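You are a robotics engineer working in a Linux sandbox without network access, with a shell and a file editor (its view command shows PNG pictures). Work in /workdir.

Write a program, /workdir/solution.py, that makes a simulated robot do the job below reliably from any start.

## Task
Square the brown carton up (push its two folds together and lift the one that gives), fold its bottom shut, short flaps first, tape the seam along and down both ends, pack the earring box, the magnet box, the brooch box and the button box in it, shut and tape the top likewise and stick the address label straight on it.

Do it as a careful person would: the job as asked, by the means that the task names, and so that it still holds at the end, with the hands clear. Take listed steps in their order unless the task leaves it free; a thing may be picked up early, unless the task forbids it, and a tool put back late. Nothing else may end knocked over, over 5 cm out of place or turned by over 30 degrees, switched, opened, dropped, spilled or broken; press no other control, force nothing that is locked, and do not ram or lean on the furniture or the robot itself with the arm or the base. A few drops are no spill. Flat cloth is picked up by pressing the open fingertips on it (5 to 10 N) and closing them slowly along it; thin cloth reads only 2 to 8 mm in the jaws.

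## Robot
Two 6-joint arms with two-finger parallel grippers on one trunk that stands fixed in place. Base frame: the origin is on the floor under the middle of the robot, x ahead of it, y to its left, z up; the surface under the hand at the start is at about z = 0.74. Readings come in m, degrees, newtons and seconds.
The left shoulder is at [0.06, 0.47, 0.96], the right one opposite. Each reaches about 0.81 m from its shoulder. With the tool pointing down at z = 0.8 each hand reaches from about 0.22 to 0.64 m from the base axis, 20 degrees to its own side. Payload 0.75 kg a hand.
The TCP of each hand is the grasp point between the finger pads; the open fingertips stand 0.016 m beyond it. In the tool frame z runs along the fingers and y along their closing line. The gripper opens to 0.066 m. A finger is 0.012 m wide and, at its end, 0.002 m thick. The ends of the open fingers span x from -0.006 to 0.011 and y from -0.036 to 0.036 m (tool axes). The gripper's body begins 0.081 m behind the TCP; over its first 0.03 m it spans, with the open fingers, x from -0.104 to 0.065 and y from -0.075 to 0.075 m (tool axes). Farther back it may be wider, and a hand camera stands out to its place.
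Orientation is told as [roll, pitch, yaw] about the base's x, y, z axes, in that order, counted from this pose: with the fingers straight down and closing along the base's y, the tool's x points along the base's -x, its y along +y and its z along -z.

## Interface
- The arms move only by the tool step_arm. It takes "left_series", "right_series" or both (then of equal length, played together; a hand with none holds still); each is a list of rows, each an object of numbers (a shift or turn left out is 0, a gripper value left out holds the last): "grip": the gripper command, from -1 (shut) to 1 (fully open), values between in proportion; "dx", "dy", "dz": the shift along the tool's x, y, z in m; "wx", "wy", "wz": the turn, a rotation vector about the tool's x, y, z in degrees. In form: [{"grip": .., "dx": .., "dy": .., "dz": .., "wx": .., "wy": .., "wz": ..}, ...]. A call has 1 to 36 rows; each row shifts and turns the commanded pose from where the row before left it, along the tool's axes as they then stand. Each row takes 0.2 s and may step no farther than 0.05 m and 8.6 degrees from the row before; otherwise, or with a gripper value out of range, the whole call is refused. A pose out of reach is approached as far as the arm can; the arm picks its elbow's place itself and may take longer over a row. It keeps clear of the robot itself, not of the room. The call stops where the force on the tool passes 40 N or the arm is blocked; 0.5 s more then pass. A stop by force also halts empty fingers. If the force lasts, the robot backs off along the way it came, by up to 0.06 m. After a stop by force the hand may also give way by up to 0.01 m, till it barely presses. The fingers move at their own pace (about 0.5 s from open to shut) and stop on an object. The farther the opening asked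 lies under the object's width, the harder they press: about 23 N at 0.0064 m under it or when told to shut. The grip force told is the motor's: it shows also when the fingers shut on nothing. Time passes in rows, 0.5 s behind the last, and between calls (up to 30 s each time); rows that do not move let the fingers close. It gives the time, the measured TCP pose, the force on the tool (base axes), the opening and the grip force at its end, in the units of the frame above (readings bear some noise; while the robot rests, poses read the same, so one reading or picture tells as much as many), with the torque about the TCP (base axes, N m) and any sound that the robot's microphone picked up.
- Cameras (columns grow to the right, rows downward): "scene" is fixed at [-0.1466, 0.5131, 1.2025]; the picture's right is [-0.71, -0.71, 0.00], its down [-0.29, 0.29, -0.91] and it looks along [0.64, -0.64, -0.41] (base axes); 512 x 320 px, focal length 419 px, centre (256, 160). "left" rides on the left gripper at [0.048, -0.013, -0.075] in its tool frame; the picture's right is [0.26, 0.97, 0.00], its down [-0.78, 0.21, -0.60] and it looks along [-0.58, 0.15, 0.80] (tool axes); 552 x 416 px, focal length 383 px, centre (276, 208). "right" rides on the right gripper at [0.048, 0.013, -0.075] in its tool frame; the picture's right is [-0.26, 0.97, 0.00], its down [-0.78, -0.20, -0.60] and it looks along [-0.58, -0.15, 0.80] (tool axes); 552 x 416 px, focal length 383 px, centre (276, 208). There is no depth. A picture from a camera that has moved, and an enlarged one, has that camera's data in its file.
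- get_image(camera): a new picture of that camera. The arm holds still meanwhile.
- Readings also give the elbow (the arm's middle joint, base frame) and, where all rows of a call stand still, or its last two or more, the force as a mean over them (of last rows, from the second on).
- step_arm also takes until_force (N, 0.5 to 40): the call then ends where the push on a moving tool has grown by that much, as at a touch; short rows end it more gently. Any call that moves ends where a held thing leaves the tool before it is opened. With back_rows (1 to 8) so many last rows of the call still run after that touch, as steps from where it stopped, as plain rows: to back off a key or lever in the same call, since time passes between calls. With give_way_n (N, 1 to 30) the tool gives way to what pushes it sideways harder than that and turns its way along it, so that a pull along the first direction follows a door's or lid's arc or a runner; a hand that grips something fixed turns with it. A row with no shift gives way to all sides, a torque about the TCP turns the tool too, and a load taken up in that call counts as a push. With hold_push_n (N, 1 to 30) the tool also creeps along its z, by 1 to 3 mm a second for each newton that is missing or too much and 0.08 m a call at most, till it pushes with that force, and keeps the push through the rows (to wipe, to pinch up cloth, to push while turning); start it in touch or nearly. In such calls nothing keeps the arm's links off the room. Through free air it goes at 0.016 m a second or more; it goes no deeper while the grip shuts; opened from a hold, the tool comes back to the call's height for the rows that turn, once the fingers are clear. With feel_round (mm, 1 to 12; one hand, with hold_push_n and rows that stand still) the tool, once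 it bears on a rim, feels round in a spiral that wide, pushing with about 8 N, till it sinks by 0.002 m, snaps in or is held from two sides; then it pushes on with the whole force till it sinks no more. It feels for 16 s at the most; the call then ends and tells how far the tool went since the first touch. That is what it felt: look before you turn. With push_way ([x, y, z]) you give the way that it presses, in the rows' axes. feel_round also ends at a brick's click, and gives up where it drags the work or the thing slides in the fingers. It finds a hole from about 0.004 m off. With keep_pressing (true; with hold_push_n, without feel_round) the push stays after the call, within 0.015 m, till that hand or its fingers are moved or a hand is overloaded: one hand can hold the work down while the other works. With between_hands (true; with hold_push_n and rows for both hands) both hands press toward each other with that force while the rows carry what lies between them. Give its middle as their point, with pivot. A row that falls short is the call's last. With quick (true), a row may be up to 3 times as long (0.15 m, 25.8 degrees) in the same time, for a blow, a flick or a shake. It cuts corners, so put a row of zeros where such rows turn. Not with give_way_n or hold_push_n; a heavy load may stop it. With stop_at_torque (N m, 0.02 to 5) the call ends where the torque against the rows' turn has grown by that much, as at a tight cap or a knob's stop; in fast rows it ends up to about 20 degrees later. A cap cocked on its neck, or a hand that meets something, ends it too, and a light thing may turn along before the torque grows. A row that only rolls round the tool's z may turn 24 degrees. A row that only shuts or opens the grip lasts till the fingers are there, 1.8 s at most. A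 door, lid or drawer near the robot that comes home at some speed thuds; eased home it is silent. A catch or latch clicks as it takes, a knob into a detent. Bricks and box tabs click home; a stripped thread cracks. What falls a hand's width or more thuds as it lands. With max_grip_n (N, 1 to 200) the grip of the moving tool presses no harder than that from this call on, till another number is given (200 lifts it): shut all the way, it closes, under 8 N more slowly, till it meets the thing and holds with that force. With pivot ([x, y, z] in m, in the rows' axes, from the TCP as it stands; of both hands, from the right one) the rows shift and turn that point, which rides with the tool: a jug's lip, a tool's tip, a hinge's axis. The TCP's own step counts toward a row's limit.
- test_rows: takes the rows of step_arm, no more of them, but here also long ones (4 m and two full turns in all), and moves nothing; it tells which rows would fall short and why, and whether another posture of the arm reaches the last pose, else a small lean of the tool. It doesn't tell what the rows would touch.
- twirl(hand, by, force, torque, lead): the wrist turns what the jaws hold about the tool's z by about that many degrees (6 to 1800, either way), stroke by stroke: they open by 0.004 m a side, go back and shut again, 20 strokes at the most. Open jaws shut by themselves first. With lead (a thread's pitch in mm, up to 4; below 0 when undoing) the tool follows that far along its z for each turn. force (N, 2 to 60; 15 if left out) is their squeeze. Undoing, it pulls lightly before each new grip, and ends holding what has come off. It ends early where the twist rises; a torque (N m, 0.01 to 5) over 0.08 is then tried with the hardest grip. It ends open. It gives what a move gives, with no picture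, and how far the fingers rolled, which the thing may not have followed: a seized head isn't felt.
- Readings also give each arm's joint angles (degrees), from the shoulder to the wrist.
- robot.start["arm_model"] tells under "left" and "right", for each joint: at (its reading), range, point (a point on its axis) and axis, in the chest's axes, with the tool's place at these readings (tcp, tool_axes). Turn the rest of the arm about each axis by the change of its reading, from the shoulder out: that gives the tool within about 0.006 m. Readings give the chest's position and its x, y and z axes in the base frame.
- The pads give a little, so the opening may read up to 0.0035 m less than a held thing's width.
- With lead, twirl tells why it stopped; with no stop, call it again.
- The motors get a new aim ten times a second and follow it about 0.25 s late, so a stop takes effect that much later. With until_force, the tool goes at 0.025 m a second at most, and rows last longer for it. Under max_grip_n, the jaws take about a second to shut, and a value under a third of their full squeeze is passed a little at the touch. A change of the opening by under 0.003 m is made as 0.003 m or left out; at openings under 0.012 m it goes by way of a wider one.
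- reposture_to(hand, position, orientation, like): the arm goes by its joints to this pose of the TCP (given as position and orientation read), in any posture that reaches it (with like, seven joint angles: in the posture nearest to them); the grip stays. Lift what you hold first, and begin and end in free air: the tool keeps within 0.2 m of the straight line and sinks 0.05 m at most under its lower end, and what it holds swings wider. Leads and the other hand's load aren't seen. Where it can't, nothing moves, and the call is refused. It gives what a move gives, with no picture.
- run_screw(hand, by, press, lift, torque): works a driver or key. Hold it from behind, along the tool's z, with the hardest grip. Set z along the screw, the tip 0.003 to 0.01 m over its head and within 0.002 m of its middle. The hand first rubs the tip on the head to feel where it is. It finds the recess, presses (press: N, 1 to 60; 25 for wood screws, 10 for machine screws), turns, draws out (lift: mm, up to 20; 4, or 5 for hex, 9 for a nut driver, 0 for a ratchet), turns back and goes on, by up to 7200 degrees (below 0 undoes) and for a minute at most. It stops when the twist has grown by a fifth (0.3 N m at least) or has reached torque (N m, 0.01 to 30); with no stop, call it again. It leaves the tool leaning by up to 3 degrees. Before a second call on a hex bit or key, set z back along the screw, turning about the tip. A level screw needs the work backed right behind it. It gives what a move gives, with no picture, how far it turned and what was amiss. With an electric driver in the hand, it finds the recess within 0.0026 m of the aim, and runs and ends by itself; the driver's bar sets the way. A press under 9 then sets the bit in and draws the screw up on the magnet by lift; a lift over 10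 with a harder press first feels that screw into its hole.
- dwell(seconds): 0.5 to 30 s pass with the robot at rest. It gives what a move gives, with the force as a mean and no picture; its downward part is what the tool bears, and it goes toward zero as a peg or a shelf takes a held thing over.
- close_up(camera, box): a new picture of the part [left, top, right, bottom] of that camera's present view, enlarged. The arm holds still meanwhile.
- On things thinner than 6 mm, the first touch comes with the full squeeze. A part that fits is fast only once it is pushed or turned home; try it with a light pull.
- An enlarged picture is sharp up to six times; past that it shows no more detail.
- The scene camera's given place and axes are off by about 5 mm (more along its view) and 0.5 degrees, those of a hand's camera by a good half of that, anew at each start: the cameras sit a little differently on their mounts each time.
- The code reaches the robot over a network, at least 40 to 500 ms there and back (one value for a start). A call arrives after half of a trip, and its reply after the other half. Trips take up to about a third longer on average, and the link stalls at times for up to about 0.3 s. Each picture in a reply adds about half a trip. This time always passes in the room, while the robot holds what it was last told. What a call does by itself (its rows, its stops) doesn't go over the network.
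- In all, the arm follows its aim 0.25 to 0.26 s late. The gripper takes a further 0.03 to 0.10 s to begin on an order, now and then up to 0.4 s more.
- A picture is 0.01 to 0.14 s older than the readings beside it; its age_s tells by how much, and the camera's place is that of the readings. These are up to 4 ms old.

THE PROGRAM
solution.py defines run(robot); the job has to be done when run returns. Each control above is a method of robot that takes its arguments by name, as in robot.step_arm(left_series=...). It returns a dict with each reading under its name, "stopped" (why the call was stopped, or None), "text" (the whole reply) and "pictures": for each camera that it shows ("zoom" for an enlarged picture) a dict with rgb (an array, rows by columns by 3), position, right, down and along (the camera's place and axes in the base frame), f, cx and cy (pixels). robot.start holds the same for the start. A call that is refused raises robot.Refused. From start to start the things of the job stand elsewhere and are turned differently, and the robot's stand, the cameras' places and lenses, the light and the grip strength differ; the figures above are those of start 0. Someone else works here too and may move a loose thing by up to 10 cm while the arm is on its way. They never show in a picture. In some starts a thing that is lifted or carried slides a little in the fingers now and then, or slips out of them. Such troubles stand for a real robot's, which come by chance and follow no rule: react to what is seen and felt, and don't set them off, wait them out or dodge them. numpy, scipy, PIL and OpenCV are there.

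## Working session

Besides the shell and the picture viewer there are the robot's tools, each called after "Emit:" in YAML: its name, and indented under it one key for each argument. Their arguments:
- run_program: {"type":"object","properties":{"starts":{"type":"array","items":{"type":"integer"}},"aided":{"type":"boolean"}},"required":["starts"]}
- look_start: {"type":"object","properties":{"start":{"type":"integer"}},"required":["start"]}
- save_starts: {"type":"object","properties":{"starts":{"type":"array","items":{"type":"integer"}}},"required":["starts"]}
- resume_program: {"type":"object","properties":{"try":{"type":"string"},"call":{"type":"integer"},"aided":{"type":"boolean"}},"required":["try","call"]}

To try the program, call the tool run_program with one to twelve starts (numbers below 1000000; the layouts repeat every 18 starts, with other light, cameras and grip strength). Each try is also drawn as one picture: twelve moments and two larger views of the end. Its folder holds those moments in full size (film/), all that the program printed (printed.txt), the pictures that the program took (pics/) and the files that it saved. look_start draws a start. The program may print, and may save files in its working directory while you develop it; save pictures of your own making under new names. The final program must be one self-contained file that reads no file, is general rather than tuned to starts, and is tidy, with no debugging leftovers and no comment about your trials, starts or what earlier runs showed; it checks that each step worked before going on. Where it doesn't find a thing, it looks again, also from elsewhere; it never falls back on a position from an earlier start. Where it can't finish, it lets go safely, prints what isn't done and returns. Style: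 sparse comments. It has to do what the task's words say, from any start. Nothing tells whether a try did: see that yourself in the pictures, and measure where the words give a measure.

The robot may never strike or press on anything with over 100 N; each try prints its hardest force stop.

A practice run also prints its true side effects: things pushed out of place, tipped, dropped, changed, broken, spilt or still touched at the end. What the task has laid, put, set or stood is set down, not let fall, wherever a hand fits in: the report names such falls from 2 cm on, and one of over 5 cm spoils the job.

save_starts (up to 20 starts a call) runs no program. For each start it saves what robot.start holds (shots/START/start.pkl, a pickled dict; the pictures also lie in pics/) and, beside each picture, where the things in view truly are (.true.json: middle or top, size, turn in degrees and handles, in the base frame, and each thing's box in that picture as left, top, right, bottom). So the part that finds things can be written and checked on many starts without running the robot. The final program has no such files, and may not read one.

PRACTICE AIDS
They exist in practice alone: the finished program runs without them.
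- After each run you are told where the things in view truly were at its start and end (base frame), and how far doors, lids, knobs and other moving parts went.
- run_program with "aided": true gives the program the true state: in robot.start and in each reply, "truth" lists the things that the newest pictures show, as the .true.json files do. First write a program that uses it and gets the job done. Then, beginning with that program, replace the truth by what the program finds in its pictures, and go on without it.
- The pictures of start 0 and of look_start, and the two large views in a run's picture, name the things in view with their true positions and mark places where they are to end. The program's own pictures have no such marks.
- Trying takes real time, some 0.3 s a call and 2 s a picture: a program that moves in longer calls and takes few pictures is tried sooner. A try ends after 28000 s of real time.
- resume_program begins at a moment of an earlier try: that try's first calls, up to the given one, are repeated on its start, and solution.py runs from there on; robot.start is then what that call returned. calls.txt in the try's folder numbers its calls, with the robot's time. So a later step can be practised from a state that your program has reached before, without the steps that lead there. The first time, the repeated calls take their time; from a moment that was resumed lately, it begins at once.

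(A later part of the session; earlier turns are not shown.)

```bash
cd /workdir; cat $(dev/L)/log.txt | tail -120; cat src/45_tape.py
```

```text
== seal 348
#348 pick the tape gun up: [0, 42] {r: (14, 27)} 0s
   unm #352-354 gun [490,-444,772] yaw 24 d2 a0.83/100 s1.1 err [2,-2,0] 0.2 0s
#359 hold the gun up: [0.13, 0.09, 80] {r: (36, 62)} 0s
   obs #362-366 gun [511,-237,1154] yaw -86 d19 a0.67/96 s1.2 err [3,-3,-1] 1s
#366 tape the seam: [] {r: (38, 25)} 0s
   unm #370-370 carton [400,-136,866] yaw -42 roll 0 [87,90,90,89,90,1,0,1,1] d1 a0.87/85 s1.8 err [0,0,0] -0.1  0s
#372 hold the carton: [-0.06, 42] {l: (31, 25)} 0s
   TEXT 375 ['heard: rip']
      [121.  -0. -42.] [115.   1. -42.] 7 0.0222 [16.3 -0.1 -1.5]
   TEXT 377 ['heard: rip']
      [121.  -0. -22.] [112.  -1. -25.] 7 0.0222 [  6.1  -2.3 -10.2]
   TEXT 378 ['heard: rip']
      [121.  -0.  -3.] [111.  -1.  -7.] 7 0.0226 [  5.7  -1.5 -11. ]
   TEXT 379 ['heard: rip']
   TEXT 380 ['heard: rip']
      [86. -0. 12.] [85.  4. 14.] -2 0.0218 [-4.4 -2.1  5.7]
      [70.  0. 12.] [74. -2. 15.] -2 0.0218 [9.3 4.5 7.5]
   TEXT 384 ['heard: rip']
      [50.  0. 12.] [54. -2. 15.] -2 0.0218 [ 8.3  4.6 10.6]
   TEXT 385 ['heard: rip']
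      [30.  0. 12.] [33. -1. 15.] -2 0.0218 [6.1 2.2 5.4]
      [30.  0. 12.] [29. -1. 15.] 0 0.0218 [6.2 4.1 8.9]
   TEXT 391 ['heard: rip']
      [ 0.  0. 12.] [ 6.  0. 14.] 0 0.0218 [-0.5 -3.4  8.8]
   TEXT 392 ['heard: rip']
      [-30.  -0.  12.] [-26.   1.  12.] 0 0.0218 [-2.2 -8.9  2.5]
   TEXT 393 ['heard: rip']
      [-60.   0.  12.] [-57.   0.   9.] 0 0.0218 [  0.1 -10.2   0.6]
   TEXT 394 ['heard: rip']
      [-90.   0.  12.] [-91.   0.   8.] 0 0.0218 [  0.3 -11.3   0.3]
#394 hold the carton: [-0.02, -45, 72, -1] {l: (22, 15)} 1s
      [-90.   0.  12.] [-92.   1.   7.] 5 0.0218 [-1.   8.5  6.4]
   TEXT 401 ['heard: rip']
      [-104.    0.   12.] [-103.    2.    6.] 5 0.0218 [  0.1 -12.6  -0.2]
      [-121.    0.  -12.] [-112.    0.  -12.] 8 0.0218 [-4.6 18.8 -6. ]
      [-121.    0.  -30.] [-112.    1.  -30.] 8 0.0218 [-3.8  2.9  1. ]
      [-121.    0.  -45.] [-111.   -1.  -46.] 8 0.0222 [-3.   4.1  0.1]
      [-121.    0.  -60.] [-111.   -1.  -61.] 8 0.0222 [-3.9  3.5  1.4]
      [-121.    0.  -76.] [-110.   -0.  -78.] 8 0.0222 [-3.5  3.5  0.5]
   TEXT 413 ['heard: snap']
   obs #416-417 carton [404,-140,865] yaw -41 roll 0 [87,90,90,90,90,0,0,1,1] d8 a0.90/85 s2.5 err [1,-2,-1] 0.4  0s
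#417 hold the gun up: [0.13, 0.09, 80] {r: (48, 66)} 0s
   obs #419-424 gun [521,-237,1151] yaw -39 d5 a0.55/95 s1.3 err [2,-2,-1] 2s
#424 put the tape gun back: [0, 0, 15] {r: (16, 47)} 0s
   obs #430-432 gun [490,-444,773] yaw 25 d6 a0.80/81 s1.4 err [2,-3,0] 0.6 0s
      tape left [9.   9.   9.   9.   9.   9.   9.   9.   9.94 9.92 9.94 0.64 0.64] [0 0 0 0 0 0 0 1 2 2 2 3 3]
      tape scene [0.58 0.56 0.55 0.54 0.53 0.52 0.51 0.51 0.5  0.51 0.52 0.52 0.49] [4 4 4 4 4 4 4 4 4 4 4 4 4]
      tape scene [0.8  0.91 0.89] [3 2 3]
      tape left [0.38 0.38 0.34] [4 4 4]
      tape right [0.28 0.26 0.3 ] [4 4 4]
MARK seal_1 call 442 072_start1
== turn 442
#442 move the carton: [(0.385, -0.03, -88), (cage, 1, 32, 30, 0)] {l: (15, 30), r: (20, 44)} 0s
   unm #445-447 carton [405,-140,865] yaw -41 roll 0 [87,90,90,90,90,1,0,0,0] d2 a0.88/133 s1.1 err [1,-2,0] -0.2  0s
   obs #455-457 carton [384,-31,865] yaw -86 roll 0 [88,90,90,90,90,1,0,0,0] d5 a0.87/163 s1.6 err [1,-2,-1] -0.1  0s
#457 move the carton: [(0.385, -0.055, -88), (clasp, -90, 10, 0)] {l: (17, 20), r: (17, 20)} 0s
   unm #462-464 carton [383,-31,865] yaw -86 roll 0 [88,90,90,90,90,1,0,0,0] d1 a0.61/89 s1.2 err [0,-2,0] 0.0  0s
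   obs #471-473 carton [395,-56,821] yaw -87 roll -90 [88,90,90,90,90,1,0,0,0] d12 a0.75/85 s1.4 err [1,-2,0] 0.5  0s
#473 move the carton: [(0.385, -0.03, -88), (clasp, -180, 16, 0)] {l: (19, 19), r: (19, 22)} 0s
   unm #476-478 carton [393,-56,822] yaw -87 roll -90 [88,90,90,90,90,-1,0,0,0] d4 a0.72/92 s1.1 err [0,-1,1] 0.3  0s
   obs #483-485 carton [393,-30,792] yaw -90 roll -180 [87,90,90,90,90,-2,0,-2,0] d11 a0.87/94 s1.4 err [1,-1,-1] -0.0  0s
MARK turn_1 call 485 072_start1

    # ------------------------------------------------------------ tape

    def press(self, hand, pose, force, at):
        """Pushes at a point with that force, wherever the surface proves to be; gives its distance beyond the point."""
        arm, way, beyond = self.arms[hand], unit(force), 0.0
        for attempt in range(3):
            self.move(**{hand: arm.bearing(pose + beyond * way, force, at)}, step=0.008, rest=1)
            found = (arm.now @ pose.inv @ at - at) @ way
            if abs(found - beyond) < 0.002:
                break
            beyond = np.clip(found, -0.012, 0.018)
        return beyond

    def lift_off(self, *hands, height=0.04):
        self.move(**{hand: self.arms[hand].now + height * Z for hand in hands}, step=0.015, rest=1)

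    def take_gun(self):
        arm = self.right

        def way(askew, tilt):
            pose = self.things['gun'].pose @ Pose((-0.05, -0.017, -0.005), spin(2, askew) @ spin(1, -tilt) @ spin(2, 180) @ DOWN)
            return {'right': [pose + 0.07 * Z, pose]}

        options = [(abs(askew) / 40 + (48 - tilt) / 40, askew, tilt) for askew in range(-12, 13, 3) for tilt in (48, 42)]
        for attempt in range(4):
            above, on = way(*self.reach('gun', way, options, 'pick the tape gun up', 0.055, ['table'], lambda: {'gun': None}))['right']
            self.move(right=on, step=0.01, rest=1)
            if abs(self.grip('right', 0, rest=4, max_grip_n=200) - 0.022) < 0.005:
                self.hold('right', 'gun', self.things['gun'].at(arm.now @ GUN_GRIP.inv))
                arm.weight, arm.centre_of_mass = 4.5, GUN_GRIP.inv @ vec(0.03, 0, 0)
                self.move(right=on + 0.1 * Z, step=0.008, rest=2)
                if self.holds('right', 'gun'):
                    return
            self.let_go('right', 0.055)
            self.lift_off('right', height=0.07)
            self.observe('gun')
        raise Trouble('the tape gun cannot be picked up')

    def return_gun(self):
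        self.sight_gun()

        def way(dx, dy, askew):
            place = flat(*self.gun_home.p[:2] + (dx, dy), heading(self.gun_home.R[:, 0]) + askew, self.gun_home.p[2])
            hanging = place @ self.right.load[1].pose.inv
            if self.room_for(Thing(place, GUN), name='gun') > 0.005:
                return {'right': [hanging + 0.08 * Z, hanging + 0.02 * Z, hanging.about(hanging.p, place.R[:, 1] * 9)]}

        options = [(abs(a) / 60 + np.hypot(dx, dy) * 15, dx, dy, a)
                   for dx, dy, a in product((0, -0.02, 0.02), (0, -0.02, 0.02), range(-15, 16, 5))]
        poses = way(*self.enter(way, options, 'put the tape gun back', touch=['table']))['right']
        self.settle('right')
        self.move(right=poses[1:], step=0.006, rest=2)
        self.let_go('right', 0.055)
        self.things['gun'].pose = flat(*self.things['gun'].pose.p[:2], self.things['gun'].yaw, self.gun_home.p[2])
        self.lift_off('right', height=0.08)
        self.observe('gun')

    def gun_way(self, *legs):
        """The right tool's poses, when the gun stands pitched over the seam with its roller at these places of the lid's frame."""
        return [self.carton.lid @ with_point(spin(1, pitch) @ spin(0, 90), ROLLER, vec(u, *(v or [0]), z)) @ self.right.load[1].pose.inv
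                for leg in legs for u, z, pitch, *v in leg]

    def sight_gun(self):
        """Measures how the gun has come to lie in the fingers, holding it upright over the carton."""
        options = [(abs(pitch - 80) / 100 + z, u, z, pitch) for u, z, pitch in product((0.13, 0.05), (0.09, 0.12), (80, 60))]
        self.enter(lambda *stop: {'right': self.gun_way([stop])}, options, 'hold the gun up')
        self.observe('gun')

    def roll(self, leg, force, give=0.0):
        """Rolls along with a force in the lid's frame, under which the gun gives that much in the fingers."""
        lid, poses = self.carton.lid, self.gun_way(leg)
        points, force = [lid @ vec(u, 0, z) for u, z, _ in leg], lid.R @ force
        give += np.clip(self.press('right', poses[0] + give * unit(force), force, points[0]), -0.002, 0.006)
        for pose, at in zip(poses, points):
            self.move(right=self.right.bearing(pose + give * unit(force), force, at), step=0.008, twist=4)
            print('     ', np.round(lid.inv @ at * 1000), np.round(lid.inv @ self.known('gun').pose @ ROLLER * 1000), round(give * 1000), self.right.gap, self.right.force)
            if norm(self.known('gun').pose @ ROLLER - at) > 0.03 or not 0.018 < self.right.gap < 0.026:
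                raise Trouble('the tape gun is caught or lost')

    def steady(self, way, options, gap, force, gun_poses):
        """The left hand bears down on the carton, clear of the gun; way gives its axes, its point and the place for that."""
        def poses(*choices):
            R, point, at = way(*choices)
            on = self.carton.lid @ with_point(R, point, at)
            return {'left': [on + Z * (0.035 if at[1] else 0.08), on]}

        beside = self.right.track([self.right.goal] + gun_poses, self.right.q)[::2]
        choices = self.enter(poses, options, 'hold the carton', gap, ['carton'], {'carton': self.carton.folded(0, 90)}, beside)
        self.settle('left')
        self.steadied = True
        self.press('left', poses(*choices)['left'][1], -force * Z, self.carton.lid @ way(*choices)[2])
        self.things['carton'] = self.carton.folded(0, 90)

    def hold_seam(self, gun_poses):
        options = [(abs(u + 0.06) * 10 + abs(lean - 42) / 50, u, lean) for u in (-0.06, -0.07) for lean in (42, 35, 50)]
        self.steady(lambda u, lean: (spin(1, -lean) @ DOWN, TIP + 0.006 * X, u * X), options, 0.066, 16, gun_poses)

    def hold_edge(self, gun_poses):
        """A fingertip would dig into the board, so the back of a finger lies on the upper edge."""
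        def way(u, azimuth, lean, side):
            R = spin(2, azimuth) @ spin(1, -lean) @ DOWN @ spin(2, 90 * side)
            return R, vec(0.003, -0.015 * side, -0.016), vec(u, Carton.SIDE - 0.003, 0)

        options = [(abs(u) * 3 + (lean - 72) / 50 + (azimuth + 90) / 200, u, azimuth, lean, side)
                   for u, azimuth, lean, side in product((-0.02, 0, 0.03), (-45, -55, -65, -75), (72, 77), (1, -1))]
        self.steady(way, options, 0.0, 18, gun_poses)

    def release(self):
        if self.steadied:
            self.steadied = False
            self.lift_off('left')

    def tear_off(self, poses):
        if not self.steadied:
            self.hold_edge(poses)
        self.unrolling = False
        for pose in poses:
            self.move(right=pose, step=0.008, twist=4)
            if 'snap' in self.reading['text']:
                break
        self.release()
        self.lift_off('right')

    def tape(self):
        """Up the far end, along the seam and down the near end; the roller goes round the edges in the air."""
        end, top = Carton.END + ROLLER_RADIUS, ROLLER_RADIUS
        start = [(end + 0.02, -0.042, 85)]
        up = [(end, z, 85) for z in (-0.042, -0.022, -0.003)]
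        over = [(end, 0.026, 85), (0.086, 0.024, 82)]
        first = [(u, top, 81) for u in (0.086, 0.07, 0.05, 0.03)]
        second = [(0.03 - 0.03 * k, top, 81 - 9 * k) for k in range(5)]
        last = [(-0.09, top, 45), (-0.104, top, 40)]
        around = [(0.005 - end, top + 0.003, 39), (-end - 0.009, 0.01, 38), (-end - 0.006, -0.01, 38)]
        down = [(-end, z, 38) for z in (-0.012, -0.03, -0.045, -0.06, -0.076)]
        away = [(-0.133 - 0.005 * k, max(0.004 * k - 0.076, -0.07), min(40 + 5 * k, 70), -0.012 * k) for k in range(11)]
        self.sight_gun()
        self.reach('carton', lambda: {'right': self.gun_way(start, up, over, first, second, around, down, away)}, [(0,)],
                   'tape the seam', None, ['table'], lambda: {'carton': self.carton.folded(0, 90)})
        self.hold_seam(self.gun_way(up, over, first))
        self.unrolling = True
        self.roll(up, -6 * X, 0.007)
        self.move(right=self.gun_way(over), step=0.008)
        self.roll(first, -11 * Z)
        self.release()
        self.withdraw('left')
        self.roll(second, -10 * Z, 0.002)
        self.hold_edge(self.gun_way(last, around, down, away))
        self.roll(last, -7 * Z, 0.002)
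        self.move(right=self.gun_way(around), step=0.005)
        self.roll(down, 6 * X, 0.008)
        self.tear_off(self.gun_way(away))

    def tape_on(self, face, steps):
        """Whether tape, which is redder than the board, lies across the middle line of a face at all these steps along it."""
        grid = face @ np.array([[(step, v, 0) for v in (-0.01, 0.01, -0.055, 0.055)] for step in steps])
        patch = Thing(face @ Pose((np.mean(steps), 0, 0.005)), [((-np.ptp(steps) / 2, -0.06, 0), (np.ptp(steps) / 2, 0.06, 0))])
        found, views, cameras = np.zeros(len(steps), bool), [], (*HANDS, 'scene')
        for attempt in range(4):
            for view in self.glance(patch, 0.03, cameras):
                if unit(view.pose.p - patch.pose.p) @ face.R[:, 2] > 0.25:
                    pixels, tones = view.project(grid), chroma(view)
                    red = view.sample(tones[..., 0] - tones[..., 1], pixels)
                    shown = view.shows(grid) & (view.sample(view.tints['brown'], pixels) > 0.3)
                    board = np.where(shown[:, 2:], red[:, 2:], -9).max(1)
                    found |= shown[:, :2].all(1) & (board > -9) & (red[:, :2].min(1) - board > 0.13)
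                    print('      tape', view.name, np.round(red[:, :2].min(1) - board, 2), shown.sum(1))
                    views.append(view)
            if found.all() or attempt == 3:
                return found.all()
            cameras = self.look_at(patch, views, facing=face.R[:, 2])

    def is_taped(self):
        lid = self.carton.lid
        return self.tape_on(lid, np.linspace(-0.09, 0.09, 13)) and all(
            self.tape_on(lid @ Pose(end * Carton.END * X, spin(1, 90 * end)), end * vec(0.015, 0.027, 0.04)) for end in (-1, 1))

    def seal(self):
        roll = self.carton.roll
        self.bring(roll, [(abs(dx) * 15 + abs(dy) * 15, max(0.4, self.edge + 0.12) + dx, dy - 0.135, -42)
                          for dx, dy in product((0, -0.015), (0, -0.015))])
        self.take_gun()
        self.tape()
        self.carton.taped |= {roll}
        try:
            self.things['carton'] = self.carton.folded(1, 90)
            self.observe('carton')
            self.return_gun()
            if not self.is_taped():
                raise Trouble('the tape does not cover the seam')
        except Exception:
            self.carton.taped -= {roll}
            raise
```

View /workdir/runs/072_start1/film.png

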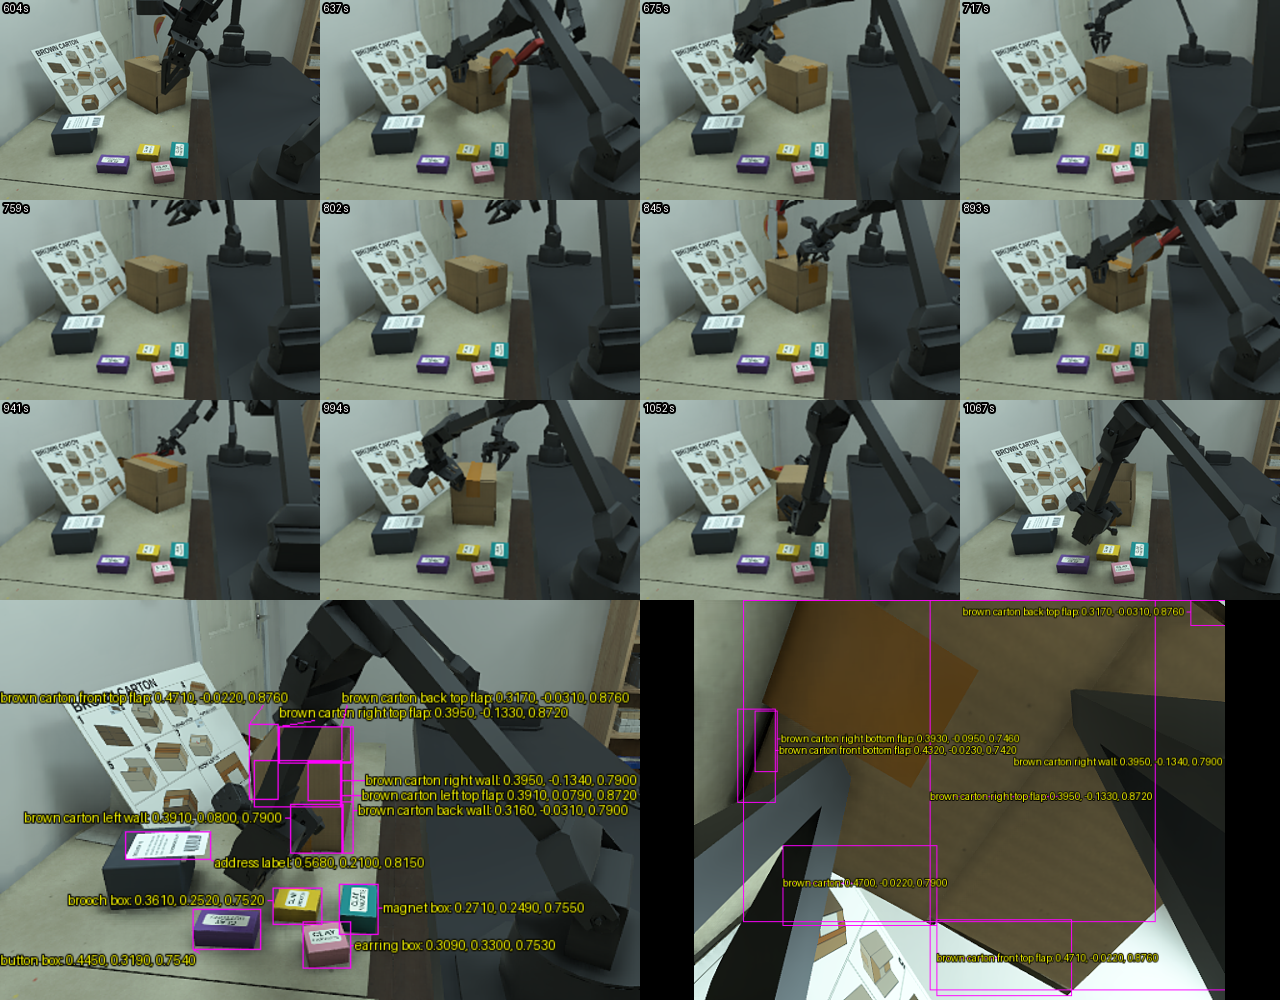

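```bash
cd /workdir; cat src/40_job.py src/48_label.py src/49_work.py
```

```text
# ---------------------------------------------------------------- the job

TIP = vec(0.003, 0, 0.016)


def with_point(R, point, at):
    """The tool pose with axes R that puts its own point at the given place."""
    return Pose(at - R @ point, R)


class Job(Seer):
    steadied = unrolling = False

    @property
    def carton(self):
        return self.things['carton']

    def reach(self, name, way, options, what, gap=None, touch=(), instead=dict, **more):
        """Brings the hands to the start of the best way and looks again, till the thing is where it was planned for."""
        for attempt in range(4):
            choices = self.enter(way, options, what, gap, (name, *touch), instead(), **more)
            ways = self.unmoved(name) and way(*choices)
            if ways:
                self.move(**{h: poses[0] for h, poses in ways.items()}, rest=1)
                self.settle(*ways)
                return choices
            self.observe(name)
        raise Trouble(f'the {name} does not stay in place')

    def along(self, ways, part, **options):
        return self.move(**{h: poses[part] for h, poses in ways.items()}, **options)

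    def room_for(self, *placings, name='carton'):
        others = Solid([b for other, t in self.things.items() if other not in (name, 'table') for b in t.blocks()])
        return others.distance(np.vstack([thing.outline() for thing in placings])).min()

    # ------------------------------------------------------------ moving the carton

    def clasp(self, arm, roll, slant, swing):
        """The fingertips bear on an end wall, so that the wrist has room for a quarter turn."""
        carton = self.carton
        R = spin(0, swing - (roll + carton.roll) / 2) @ spin(1, arm.side * (slant - 90)) @ spin(2, 90 - 90 * arm.side) @ DOWN
        return [carton.middle @ with_point(R, TIP * [-1, 1, 1], vec(-arm.side * (Carton.END + out), 0, -0.022 * (roll == -180)))
                for out in (0.025, -0.007)]

    def cage(self, arm, diagonal, lean, azimuth, flip):
        """The open fingers have an upright edge of the carton between them."""
        out = vec(-arm.side, diagonal * arm.side, 0)
        toward = spin(2, heading(out) + azimuth * diagonal) @ Y
        R = turn(lean * toward) @ spin(2, heading(out) + flip) @ DOWN
        tips = np.array([[(x, y, 0.016) for x in (-0.004, 0.01)] for y in (-0.033, 0.033)]) @ R.T
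        inmost = (tips * out).min(1).max(0)
        on = self.carton.lid @ Pose(out * (vec(Carton.END, Carton.SIDE, 0) - inmost) - Z * (0.018 + tips[..., 2].max()), R)
        hand = np.delete(arm.hand(0.066), [17, 18, 21, 22], 0)
        if (Solid(self.carton.blocks()).distance(on @ hand[:, :3]) - hand[:, 3] * np.where(np.arange(len(hand)) < 17, 1.2, 0.5)).min() > 0:
            return [on + self.carton.lid.R @ out * 0.022, on]

    def carry(self, places, roll):
        """Both hands roll the carton by a quarter turn, or slide it."""
        rolling, known = roll != self.carton.roll, {}

        def route(*place):
            carton = self.carton
            stops = [carton.resting(*s) for s in np.linspace((*carton.middle.p[:2], carton.yaw, carton.roll), (*place, roll), 9)]
            poses = [s.middle + 0.015 * rolling * Z for s in stops] + [stops[-1].middle - 0.003 * rolling * Z]
            return [pose @ stops[0].middle.inv for pose in poses] if self.room_for(*stops[2::2]) > 0.01 else None

        def way(place, grip):
            for key, make in ((place, route), (grip, lambda hold, *how: [hold(arm, *how) for arm in self.arms.values()])):
                if (self.carton, key) not in known:
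                    known[self.carton, key] = make(*key)
            moves, holds = known[self.carton, place], known[self.carton, grip]
            if moves and all(holds):
                return {hand: [off, on] + [move @ on for move in moves] + [moves[-1] @ off] for hand, (off, on) in zip(HANDS, holds)}

        grips = ([(abs(swing) / 150 + (slant - 10) / 60, (self.clasp, roll, slant, swing)) for slant in (10, 16) for swing in (0, -15, 15)]
                 if rolling else [(abs(lean - 32) / 200 + abs(azimuth - 30) / 200, (self.cage, diagonal, lean, azimuth, flip))
                                  for diagonal, lean, azimuth, flip in product((1, -1), (20, 32, 44, 56), (15, 30, 40), (0, 180))])
        options = [(cost + more, tuple(place), grip) for cost, *place in places for more, grip in grips]
        place, grip = self.reach('carton', way, options, 'move the carton', 0.066, instead=lambda: {'carton': None})
        ways, before = way(place, grip), self.carton
        if not ways:
            return
        self.along(ways, np.s_[1:2], step=0.008, rest=1)
        self.along(ways, np.s_[2:-1], step=0.014, twist=4, rest=2)
        self.along(ways, np.s_[-1:], step=0.008, rest=1)
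        self.things['carton'] = before.resting(*place, roll)
        self.observe('carton', [before.resting(*place, before.roll)])

    def bring(self, roll, places):
        """Carries the carton till it stands at one of the places (cost, x, y, yaw), rolled as asked."""
        for attempt in range(6):
            carton = self.carton
            if carton.roll == roll and any(norm(carton.middle.p[:2] - (x, y)) < 0.015 and abs(carton.yaw - yaw) < 5
                                           for cost, x, y, yaw in places if cost < 0.1 + attempt):
                return
            square_on = abs(carton.yaw + 90) < 30 or carton.roll == 90
            self.carry(places, carton.roll + int(np.clip(roll - carton.roll, -90, 90)) * square_on)
        raise Trouble('the carton cannot be brought into place')

    def bench(self, y=-0.03):
        return [(abs(dx) * 5 + abs(dy) * 3 + abs(turned) / 100, self.depth + dx, y + dy, turned - 88)
                for dx, dy, turned in product((0, -0.02, 0.02), (0, -0.025, 0.025), (0, 10))]

    # ------------------------------------------------------------ flaps

    def short_flaps(self, most):
        def tip(arm, side, aside, angle, off):
            lid, a, lean = self.carton.lid, np.radians(angle), np.interp(angle, (90, 135, 170), (30, 15, -3))
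            R = spin(1, -arm.side * lean) @ spin(0, 15 * side) @ spin(2, 90 * side) @ DOWN
            u = 0.1065 - 0.04 * np.sin(a) + off * np.cos(a)
            return lid @ with_point(R, TIP, vec(-arm.side * u, side * aside, 0.04 * np.cos(a) + off * np.sin(a) - 0.0045))

        def way(side, aside):
            first = min(self.carton.upper[1::2].min() - 10, 60)
            steps = [(first, 0.02)] + [(a, 0.004) for a in np.linspace(first, most, 14)] + [(a, 0.008) for a in np.linspace(most, 60, 8)]
            return {h: [tip(arm, side, aside, *step) for step in steps] for h, arm in self.arms.items()}

        options = [(abs(aside - 0.025) * 10, side, aside) for side in (1, -1) for aside in (0.025, 0.015)]
        ways = way(*self.reach('carton', way, options, 'fold the short flaps', 0.0,
                               instead=lambda: {'carton': self.carton.folded(1, most)}))
        self.along(ways, np.s_[1:15], step=0.012, rest=1)
        self.call('dwell', seconds=4)
        self.along(ways, np.s_[15:], step=0.015, rest=1)
        self.things['carton'] = self.carton.folded(1, most - 70)
        self.observe('carton', angles=self.carton.upper_index[1::2])

    def long_flaps(self, to):
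        """Folds both long flaps down, or spreads them if the angle is below 0."""
        face = np.sign(to)

        def tip(arm, side, lean, apart, angle, off):
            a, off = np.radians(angle), face * off
            R = spin(1, -arm.side * lean) @ spin(2, 90 - 90 * arm.side) @ DOWN
            v = 0.0765 - 0.06 * np.sin(a) + (off + face * 0.006) * np.cos(a)
            return self.carton.lid @ with_point(R, vec(0.009, 0, 0.016), vec(-arm.side * apart, side * arm.side * v, 0.06 * np.cos(a) + off * np.sin(a)))

        def way(*choices):
            first = face * (face * self.carton.upper[::2]).min()
            steps = ([(first, 0.018)] + [(a, 0.004) for a in np.linspace(first, to, 10)] + [(to, -0.006)]
                     + [(a, 0.01) for a in np.linspace(to, to - face * 65, 4)])
            return {h: [tip(arm, *choices, *step) for step in steps] for h, arm in self.arms.items()}

        options = [(abs(lean - 42) / 60 + (apart - 0.04) * 10, side, lean, apart)
                   for side, lean, apart in product((1, -1), (42, 34, 50), (0.04, 0.055))]
        ways = way(*self.reach('carton', way, options, 'fold the long flaps', 0.0,
                               instead=lambda: {'carton': self.carton.folded(0, to)}))
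        self.along(ways, np.s_[1:12], step=0.01, rest=1)
        self.call('dwell', seconds=4)
        self.along(ways, np.s_[12:], step=0.012, rest=1)
        self.things['carton'] = self.carton.folded(0, to - face * 40)
        self.observe('carton', angles=self.carton.upper_index[::2])

    def shut(self):
        for most in (160, 166, 172):
            if self.carton.upper[::2].max() > 15:
                self.long_flaps(-60)
            self.bring(self.carton.roll, self.bench())
            self.short_flaps(most)
            if self.carton.upper[1::2].min() > 83:
                self.long_flaps(90)
                if self.carton.upper[::2].min() > 30:
                    return
        raise Trouble('the flaps do not fold')

    # ------------------------------------------------------------ boxes

    def box_way(self, name, hand):
        def way(turned, tilt, sway, off):
            pose = self.things[name].pose @ Pose(0 * Z, spin(2, turned)) @ Pose((off, 0, 0.022), spin(0, sway) @ spin(1, -tilt) @ DOWN)
            return {hand: [pose - 0.04 * pose.R[:, 2] + 0.02 * Z, pose, pose + 0.04 * Z]}
        return way

    def box_grips(self, name, packing=False):
        length, width, _ = BOXES[name]
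        ways = product(range(0, 360, 90 if length == width else 180), *(((22, 27), (0,), (0,)) if packing else
                       ((22, 10, 0, 35, -15, 46, -30, -42), (0, 13, -13), (0, length / 2 - 0.017, 0.017 - length / 2))))
        return [(abs(tilt - 22) / 200 + abs(sway) / 35 + 0.15 * bool(off), turned, tilt, sway, off) for turned, tilt, sway, off in ways]

    def can_take(self, name, hand, packing=False):
        return self.choose(self.box_way(name, hand), self.box_grips(name, packing), 0.066, [name, 'table', 'beyond'], enough=0, least=0.1)

    def take_box(self, name, hand, packing=False):
        way = self.box_way(name, hand)
        for attempt in range(4):
            _, on, above = way(*self.reach(name, way, self.box_grips(name, packing), f'pick the {name} up', 0.066, ['table', 'beyond']))[hand]
            self.move(**{hand: on}, step=0.012, rest=1)
            if abs(self.grip(hand, 0, rest=4, max_grip_n=14) - BOXES[name][1]) < 0.006:
                self.hold(hand, name, self.things[name])
                self.move(**{hand: above}, step=0.015, rest=1)
                if self.holds(hand, name):
                    return
            self.let_go(hand, 0.066)
            self.move(**{hand: above}, step=0.015, rest=1)
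            self.observe(name)
        raise Trouble(f'the {name} cannot be picked up')

    def holds(self, hand, name):
        return self.arms[hand].gap > 0.01

    def let_go(self, hand, gap):
        arm = self.arms[hand]
        if arm.load:
            self.things[arm.load[0]] = arm.load[1].at(arm.now @ arm.load[1].pose)
        arm.load, arm.held, arm.weight = None, np.zeros((0, 4)), 0.0
        self.grip(hand, gap, rest=2)

    def box_grip(self, hand):
        """The tool in the frame of the box it holds, that frame turned so that x runs across the jaws."""
        grip = self.arms[hand].load[1].pose.inv
        return Pose(0 * Z, spin(2, -90 * round((heading(grip.R[:, 1]) - 90) / 90))) @ grip

    def set_down(self, name, hand, places):
        """Sets the held box down at one of the places (cost, x, y), with room for fingers at it and its neighbours."""
        fingers = lambda pose: Block(pose, (-0.014, -0.047, 0), (0.014, 0.047, 0.02))
        others = {other: t for other, t in self.things.items() if other not in ('table', 'beyond')}
        solid = Solid([b for t in others.values() for b in t.blocks()] + [fingers(t.pose) for other, t in others.items() if other in BOXES])
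        outline, grip = box(name, Pose(0 * Z)).blocks()[0].points(0.015), self.box_grip(hand)

        def way(x, y, yaw):
            place = flat(x, y, yaw)
            points = place @ outline
            if points[:, 0].min() > self.edge and points[:, 1].max() < 0.355 and solid.distance(points).min() > 0.008:
                return {hand: [place @ grip + Z * up for up in (0.05, -0.002)]}

        options = [(cost + 0.03 * (yaw % 90 > 0), x, y, yaw) for cost, x, y in places for yaw in range(0, 360, 30)]
        above, on = way(*self.enter(way, options, f'put the {name} aside', touch=['table', 'beyond'], enough=0.3))[hand]
        self.settle(hand)
        self.move(**{hand: on}, step=0.01, rest=2)
        self.let_go(hand, 0.066)
        self.move(**{hand: above}, step=0.015, rest=1)
        self.observe(name)

    def park(self, name):
        if not self.can_take(name, 'left') and self.can_take(name, 'right'):
            self.take_box(name, 'right')
            self.set_down(name, 'right', [(np.hypot(x - 0.34, y - 0.02) * 3, x, y)
                                          for x, y in product(np.arange(0.29, 0.46, 0.02), np.arange(-0.08, 0.12, 0.02))])
        self.take_box(name, 'left')
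        self.set_down(name, 'left', [((0.33 - y) * 3 + abs(x - self.edge) * 0.3, x, y)
                                     for x, y in product(self.edge + np.arange(0.027, 0.3, 0.015), np.arange(0.2, 0.331, 0.016))])

    def pack(self, name, side, under):
        length, width, height = BOXES[name]
        self.take_box(name, 'left', packing=True)

        def way():
            floor = self.carton.lid - Z * (2 * Carton.LID - Carton.BOARD - under)
            place = floor @ Pose(Y * side * (Carton.WIDE / 2 - length / 2 - 0.003), spin(2, side * 90))
            inward = floor.R[:, 1] * -side
            return {'left': [place @ self.box_grip('left') + inward * a + Z * up for a, up in
                             ((0.012, 0.15 - under), (0.012, 0.1 - under), (0.006, 0.07 - under), (0, 0.03), (0, -0.002))]}

        self.reach('carton', way, [(0,)], f'pack the {name}', touch=[*BOXES, 'table'])
        poses = way()['left']
        self.move(left=poses[1:], step=0.01, rest=2)
        self.let_go('left', width + 0.008)
        self.move(left=[poses[-1] + 0.03 * Z] + poses[-3::-1], step=0.015, rest=1)
        self.observe(name)

    # ------------------------------------------------------------ label

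    def take_label(self):
        def way(tilt, twist):
            feeder = self.things['feeder'].pose
            on = feeder @ with_point(spin(2, 90) @ spin(1, tilt - 90) @ DOWN @ spin(2, twist), TIP, vec(0, -0.066, 0.075))
            return {'left': [on - 0.04 * feeder.R[:, 1] + 0.004 * Z, on]}

        options = [(abs(tilt - 22) / 50, tilt, twist) for tilt in (22, 28, 35) for twist in (90, -90)]
        before, on = way(*self.reach('feeder', way, options, 'take the label', 0.022))['left']
        self.move(left=on, step=0.008, rest=1)
        self.grip('left', 0, rest=4, max_grip_n=200)

    # ------------------------------------------------------------ the whole

    def clear_boxes(self):
        for attempt in range(8):
            waiting = [name for name in BOXES if self.things[name].pose.p[1] < 0.195 or not self.can_take(name, 'left', True)]
            if not waiting:
                return
            self.park(max(waiting, key=lambda name: self.things[name].pose.p[1] + bool(self.can_take(name, 'left'))))

    def fill(self):
        self.long_flaps(-85)
        self.bring(-180, self.bench(0.03))
        heights = {1: 0.0, -1: 0.0}
        for name, side in zip(BOXES, (1, -1, 1, -1)):
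            self.pack(name, side, heights[side])
            heights[side] += BOXES[name][2]

    def steps(self):
        return [('clear', self.clear_boxes), ('square', self.square), ('stand', lambda: self.bring(0, self.bench())),
                ('shut', self.shut), ('seal', self.seal), ('turn', lambda: self.bring(-180, self.bench())),
                ('fill', self.fill), ('shut2', self.shut), ('seal2', self.seal), ('label', self.take_label)]
```

```bash
cd /workdir; cat src/13_things.py src/14_plan.py
```

```text
# ---------------------------------------------------------------- the things

def flat(x, y, yaw, z=TABLE):
    return Pose((x, y, z), spin(2, yaw))


class Thing:
    """A rigid thing made of cuboids, each given as the arguments of a Block."""

    def __init__(self, pose, parts):
        self.pose, self.parts, self.angles, self.outlines = pose, parts, np.zeros(0), {}

    def blocks(self):
        return [Block(self.pose, *part) for part in self.parts]

    def corner_points(self):
        return np.vstack([b.pose @ (CUBE * b.half) for b in self.blocks()])

    def outline(self):
        """Points all over the thing; twins of the same shape share them."""
        shape = self.angles.round().tobytes()
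        if shape not in self.outlines:
            self.outlines[shape] = self.pose.inv @ np.vstack([b.points(0.035) for b in self.blocks()])
        return self.pose @ self.outlines[shape]

    def at(self, pose):
        twin = copy.copy(self)
        twin.pose, twin.angles = pose, self.angles.copy()
        return twin

    def changed(self, step, frame=None):
        """The twin that is shifted, turned and bent by the step, about its middle or in the given frame."""
        frame = frame or Pose(self.middle.p)
        twin = self.at(self.pose.about(frame.p, frame.R @ step[3:6]) + frame.R @ step[:3])
        twin.angles += step[6:]
        return twin

    def tumbles(self):
        """The thing tipped over onto its other sides."""
        twins = [self.at(self.pose.about(self.middle.p, self.pose.R @ rv)) for rv in (90 * X, 90 * Y, -90 * X, 180 * X)]
        return [twin.at(twin.pose + Z * (TABLE - twin.corner_points()[:, 2].min())) for twin in twins]

    @property
    def play(self):
        """How far each angle may be from what is expected."""
        return self.angles

    @property
    def middle(self):
        return self.pose

    @property
    def yaw(self):
        return heading(self.pose.R[:, 0])


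class Carton(Thing):
    """The frame has x along the long walls and z toward the bottom; flap angles count inward from straight on."""
    LONG, WIDE, BOARD, FLAP = 0.21, 0.15, 0.0035, 0.076
    HINGE = 0.048, 0.044
    END, SIDE, LID = LONG / 2 + BOARD, WIDE / 2 + BOARD, HINGE[0] + BOARD

    def __init__(self, pose, shear=2.0):
        super().__init__(pose, None)
        self.angles, self.taped = np.r_[shear, np.zeros(8)], frozenset()

    @property
    def play(self):
        ends = [0.1 if roll in self.taped or self.shear < 8 else 25 if roll == self.roll else 2.5 for roll in (0, -180)]
        return np.r_[12 if self.roll == 90 else 2.5, np.repeat(ends, 4)]

    @property
    def shear(self):
        return self.angles[0]

    @property
    def roll(self):
        return int(wrap(90 * round(heading(self.pose.R[2, [2, 1]]) / 90)))

    @property
    def upper_index(self):
        """Where the angles of the upper flaps are kept, long and short by turns."""
        return np.arange(4) + (1 if self.pose.R[2, 2] > 0 else 5)

    @property
    def upper(self):
        return self.angles[self.upper_index]

    @property
    def middle(self):
        return Pose(self.pose @ self.corners().mean(0), self.pose.R)

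    @property
    def lid(self):
        """Frame on the upper face as it is when shut, x along the seam."""
        return Pose(self.middle.p + self.LID * Z, spin(2, self.yaw))

    def folded(self, first, angle):
        twin = self.at(self.pose)
        twin.angles[self.upper_index[first::2]] = angle
        return twin

    @property
    def ground(self):
        """Frame on the table under the wall that the carton lies on at first."""
        return flat(*self.pose.p[:2], self.yaw)

    def laid(self, ground):
        return self.at(ground @ self.ground.inv @ self.pose)

    def sheared(self, angle):
        twin = self.at(self.pose)
        twin.angles[0] = angle
        return twin

    def resting(self, x, y, yaw, roll):
        twin = self.at(Pose(0 * Z, spin(2, yaw) @ spin(0, roll)))
        low = twin.corner_points()[:, 2].min()
        return twin.at(twin.pose + np.r_[vec(x, y) - twin.middle.p[:2], TABLE - low])

    def corners(self):
        """Hinge lines counter-clockwise; the first wall is the one that lay on the table."""
        a, b = vec(-self.LONG, -self.WIDE, 0) / 2, vec(self.LONG, -self.WIDE, 0) / 2
        rise = self.WIDE * spin(2, self.shear)[:, 0]
        return np.array([a, b, b + rise, a + rise])

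    def blocks(self):
        blocks, corners = [], self.corners()
        for k in range(4):
            a, b = corners[[k, (k + 1) % 4]]
            wall = self.pose @ Pose((a + b) / 2, spin(2, heading(b - a)))
            half, high = norm(b - a) / 2, self.HINGE[k % 2]
            blocks.append(Block(wall, (-half, -self.BOARD, -high), (half, 0, high), 'brown'))
            for end, angle in zip((1, -1), self.angles[1 + k::4]):
                blocks.append(Block(wall @ Pose(end * high * Z, spin(0, -end * angle)),
                                    (self.BOARD - half, -self.BOARD, 0), (half - self.BOARD, 0, end * self.FLAP), 'brown'))
        return blocks


BOXES = {'earring box': (0.052, 0.052, 0.026), 'magnet box': (0.075, 0.05, 0.03),
         'brooch box': (0.062, 0.05, 0.024), 'button box': (0.08, 0.045, 0.028)}
GUN = [((-0.153, -0.028, -0.015), (-0.023, -0.0085, 0.015), 'red'), ((0.085, -0.062, -0.029), (0.153, -0.015, 0.029)),
       ((-0.037, -0.037, -0.029), (0.08, 0.022, -0.026))
       ] + [((-0.0164, -0.0015, -0.025), (0.0896, 0.0195, 0.025), 'orange', yaw) for yaw in np.arange(0, 180, 22.5)]
ROLLER, ROLLER_RADIUS = vec(0.14, -0.049, 0), 0.0125
GUN_GRIP = Pose((-0.0525, -0.019, -0.0065), spin(1, -53) @ spin(2, 180) @ DOWN)
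FEEDER = [((-0.059, -0.05, 0), (0.059, 0.058, 0.074), 'slate'), ((-0.038, -0.0835, 0.075), (0.038, 0.0315, 0.076), 'paper')]


def box(name, pose):
    length, width, height = BOXES[name]
    return Thing(pose, [((-length / 2, -width / 2, 0), (length / 2, width / 2, height), name)])


def leaflet(foot):
    return Thing(foot @ Pose(0 * Z, spin(1, 30)), [((0, -0.21, 0), (0.004, 0.21, 0.308))])


def fixtures(rig):
    origin = Pose(0 * Z)
    robot = [((-0.4, -0.7, 0), (0.186, 0.7, 0.84))] + [(a.shoulder - (0.07, 0.07, 0.2), a.shoulder + (0.06, 0.07, 0.04))
                                                    for a in rig.arms.values()]
    beyond = [((0.8, -1, 0), (1.0, 1, 1.6)), ((0.24, 0.38, 0), (1.0, 1, 0.815)), ((0.58, 0.48, 0), (1.0, 1, 1.05))]
    return {'table': Thing(origin, [((0.19, -1, 0), (1.0, 1, TABLE))]), 'robot': Thing(origin, robot),
            'beyond': Thing(origin, beyond)}


# ---------------------------------------------------------------- planning

class Room:
    """What one arm has to keep clear of; only its fingers and their load may meet what it is to touch."""

    def __init__(self, rig, hand, touch=(), instead=None, beside=None):
        self.arm = rig.arms[hand]
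        blocks = {name: thing.blocks() for name, thing in {**rig.things, **(instead or {})}.items() if thing}
        self.everything = Solid([b for group in blocks.values() for b in group])
        self.untouchable = Solid([b for name, group in blocks.items() if name not in touch for b in group])
        other = rig.arms[HANDS[1 - HANDS.index(hand)]]
        beside = [other.q] if beside is None else beside
        self.others = [[np.concatenate(part) for part in zip(*(other.body(q - offset) for q in beside))] for offset in (0, other.offset)]
        self.trunk = Solid(blocks['robot'])

    def clearance(self, qs, gap=None):
        centres, radii = self.arm.body(np.atleast_2d(qs), gap)
        gaps = [solid.distance(centres[:, part].reshape(-1, 3)).reshape(len(centres), -1) - radii[part]
                for solid, part in ((self.everything, np.s_[:27]), (self.untouchable, np.s_[27:]))]
        gaps.append(between((centres[:, :7], radii[:7]), (centres[:, 12:], radii[12:])))
        # The robot guards itself by its readings, so those need room as well.
        read = self.arm.body(np.atleast_2d(qs) - self.arm.offset, gap)[0]
        gaps.append(self.trunk.distance(read[:, 7:27].reshape(-1, 3)).reshape(len(read), -1) - radii[7:27] + 0.004)
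        gaps += [between((mine, radii), other) - 0.008 for mine, other in zip((centres, read), self.others) if other]
        return np.hstack(gaps).min(1)

    def rate(self, poses, gap=None):
        """The better wrist posture for a way through the poses, as (score, joint angles); below 0 it can't be done."""
        best = -9.0, None
        for q in self.arm.postures(poses[0]):
            if self.arm.margin(q) < 0:
                continue
            qs = self.arm.track(poses, q)
            slack = min(self.arm.margin(qs) / 12, (self.arm.bend(qs).min() - 10) / 15, 1)
            if slack > max(best[0], 0) - 0.3:
                slack = min(slack, self.clearance(qs, gap).min() / 0.02)
                if slack > 0:
                    slack *= 1 - np.abs(q - self.arm.q).sum() / 4000
            if slack > best[0]:
                best = slack, qs
        return best

    def path(self, start, goal, margin):
        """Corners of a joint space path that keeps the margin, or nearly as much as its ends do."""
        arm, rng = self.arm, np.random.default_rng(0)
        ends = np.array([start, goal])
        given = self.clearance(ends) - 0.002
        least = arm.uprightness(ends).min() - 0.2

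        def free(a, b):
            qs = np.linspace(a, b, int(np.abs(b - a) @ arm.SWEEP / 0.015) + 2)
            need = np.minimum(margin, (given + 0.08 * (np.abs(qs[:, None] - ends) @ arm.SWEEP)).min(1))
            return (all((self.clearance(qs[k::4]) >= need[k::4]).all() for k in range(min(4, len(qs))))
                    and arm.uprightness(qs).min() > least)

        def trace(tree, k):
            return [] if k is None else trace(tree, tree[k][1]) + [tree[k][0]]

        def grow(tree, to, reach):
            k = int((np.abs(np.array([node[0] for node in tree]) - to) @ arm.SWEEP).argmin())
            share = min(1.0, reach / (np.abs(to - tree[k][0]) @ arm.SWEEP + 1e-9))
            q = tree[k][0] + (to - tree[k][0]) * share
            if free(tree[k][0], q):
                tree.append((q, k))
                return q

        if free(start, goal):
            return [start, goal]
        trees = [(start, None)], [(goal, None)]
        for attempt in range(3000):
            mine, theirs = trees[attempt % 2], trees[1 - attempt % 2]
            spread = vec(15, 20, 20, 20, 20, 20) * rng.uniform(0.2, 1.5 + attempt / 300)
            to = start + (goal - start) * rng.integers(3) / 2 + rng.normal(size=6) * spread - vec(0, 10, 0, 0, 0, 0)
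            q = grow(mine, np.clip(to, arm.LOW + vec(8, 60, 40, 8, 8, 8), arm.HIGH - 8), rng.choice([0.08, 0.25, 1.0]))
            if q is not None and grow(theirs, q, 9.0) is not None:
                corners = trace(trees[0], len(trees[0]) - 1) + trace(trees[1], len(trees[1]) - 1)[-2::-1]
                for _ in range(40):
                    i, j = sorted(rng.integers(len(corners) - 1, size=2))
                    a, b = (corners[k] + (corners[k + 1] - corners[k]) * rng.random() for k in (i, j))
                    if i < j and len(corners) - (j - i) < 6 and free(a, b):
                        corners[i + 1:j + 1] = a, b
                    k = rng.integers(len(corners))
                    if 0 < k < len(corners) - 1 and free(corners[k - 1], corners[k + 1]):
                        del corners[k]
                return corners


def between(a, b):
    """For each sphere of a, the gap to the nearest sphere of b."""
    return (np.linalg.norm(a[0][..., None, :] - b[0][..., None, :, :], axis=-1) - b[1]).min(-1) - a[1]


def each(value, hand):
    return value.get(hand) if isinstance(value, dict) else value


class Mover(Rig):
    """Adds moves that keep clear of the known things."""

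    def __init__(self, robot):
        super().__init__(robot)
        self.things = fixtures(self)

    def travel(self, hand, q, gap=None):
        arm = self.arms[hand]
        pace = 0.024 if arm.load else 0.035
        if gap is not None and gap < arm.gap - 0.003:
            self.grip(hand, gap)
        room = Room(self, hand)
        corners = room.path(arm.q, q, 0.025) or room.path(arm.q, q, 0.01)
        if corners is None:
            raise Trouble(f'no free way for the {hand} arm')
        arm.bias = np.zeros(6)
        track = []
        for a, b in zip(corners, corners[1:]):
            tips = arm.body(np.linspace(a, b, 9))[0][:, 10:]
            length = np.linalg.norm(np.diff(tips, axis=0), axis=2).max(1).sum()
            track += list(np.linspace(a, b, int(max(length / pace, np.abs(b - a).max() / (200 * pace))) + 2)[1:]) + [b]
        self.play({hand: track}, rest=1)
        if gap is not None and gap > arm.gap + 0.003:
            self.grip(hand, gap)

    def choose(self, way, options, gap=None, touch=(), instead=None, beside=(), enough=0.85, least=0.0):
        """The best of the options (cost, *choices), for which way gives each hand's poses; as (choices, joint tracks)."""
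        rooms, best = {}, (least, None)
        for cost, *choices in sorted(options, key=lambda option: option[0]):
            if best[1] and best[0] > enough * (1 - cost):
                break
            score, tracks, ways = 1 - cost, {}, way(*choices)
            for hand, poses in (ways or {}).items():
                if hand not in rooms:
                    rooms[hand] = Room(self, hand, touch, instead, beside)
                slack, tracks[hand] = rooms[hand].rate(poses, each(gap, hand))
                score = min(score, slack * (1 - cost))
                if score <= best[0]:
                    break
            if ways and score > best[0]:
                best = score, (choices, tracks)
        return best[1]

    def enter(self, way, options, what, gap=None, touch=(), instead=None, beside=(), enough=0.85):
        """Goes to the first poses of the best option and gives its choices; the other arm makes room unless it works beside."""
        chosen = self.choose(way, options, gap, touch, instead, beside, enough)
        if chosen is None:
            raise Trouble(f'no way to {what}')
        choices, tracks = chosen
        for hand, other in (HANDS, HANDS[::-1]):
            if other in tracks and not len(beside):
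                needed = tracks[other][:1] if hand in tracks else tracks[other]
                centres, radii = self.arms[other].body(needed)
                if between((centres, radii), self.arms[hand].body(self.arms[hand].q)).min() < 0.04:
                    self.withdraw(hand)
        for hand, qs in tracks.items():
            self.travel(hand, qs[0], each(gap, hand))
        return choices

    def home(self, hand):
        arm = self.arms[hand]
        return min(arm.postures(Pose((0.3, 0.36 * arm.side, 1.02), rpy(0, -25, 0))), key=lambda q: norm(q - arm.q))

    def withdraw(self, hand):
        self.travel(hand, self.home(hand))
```

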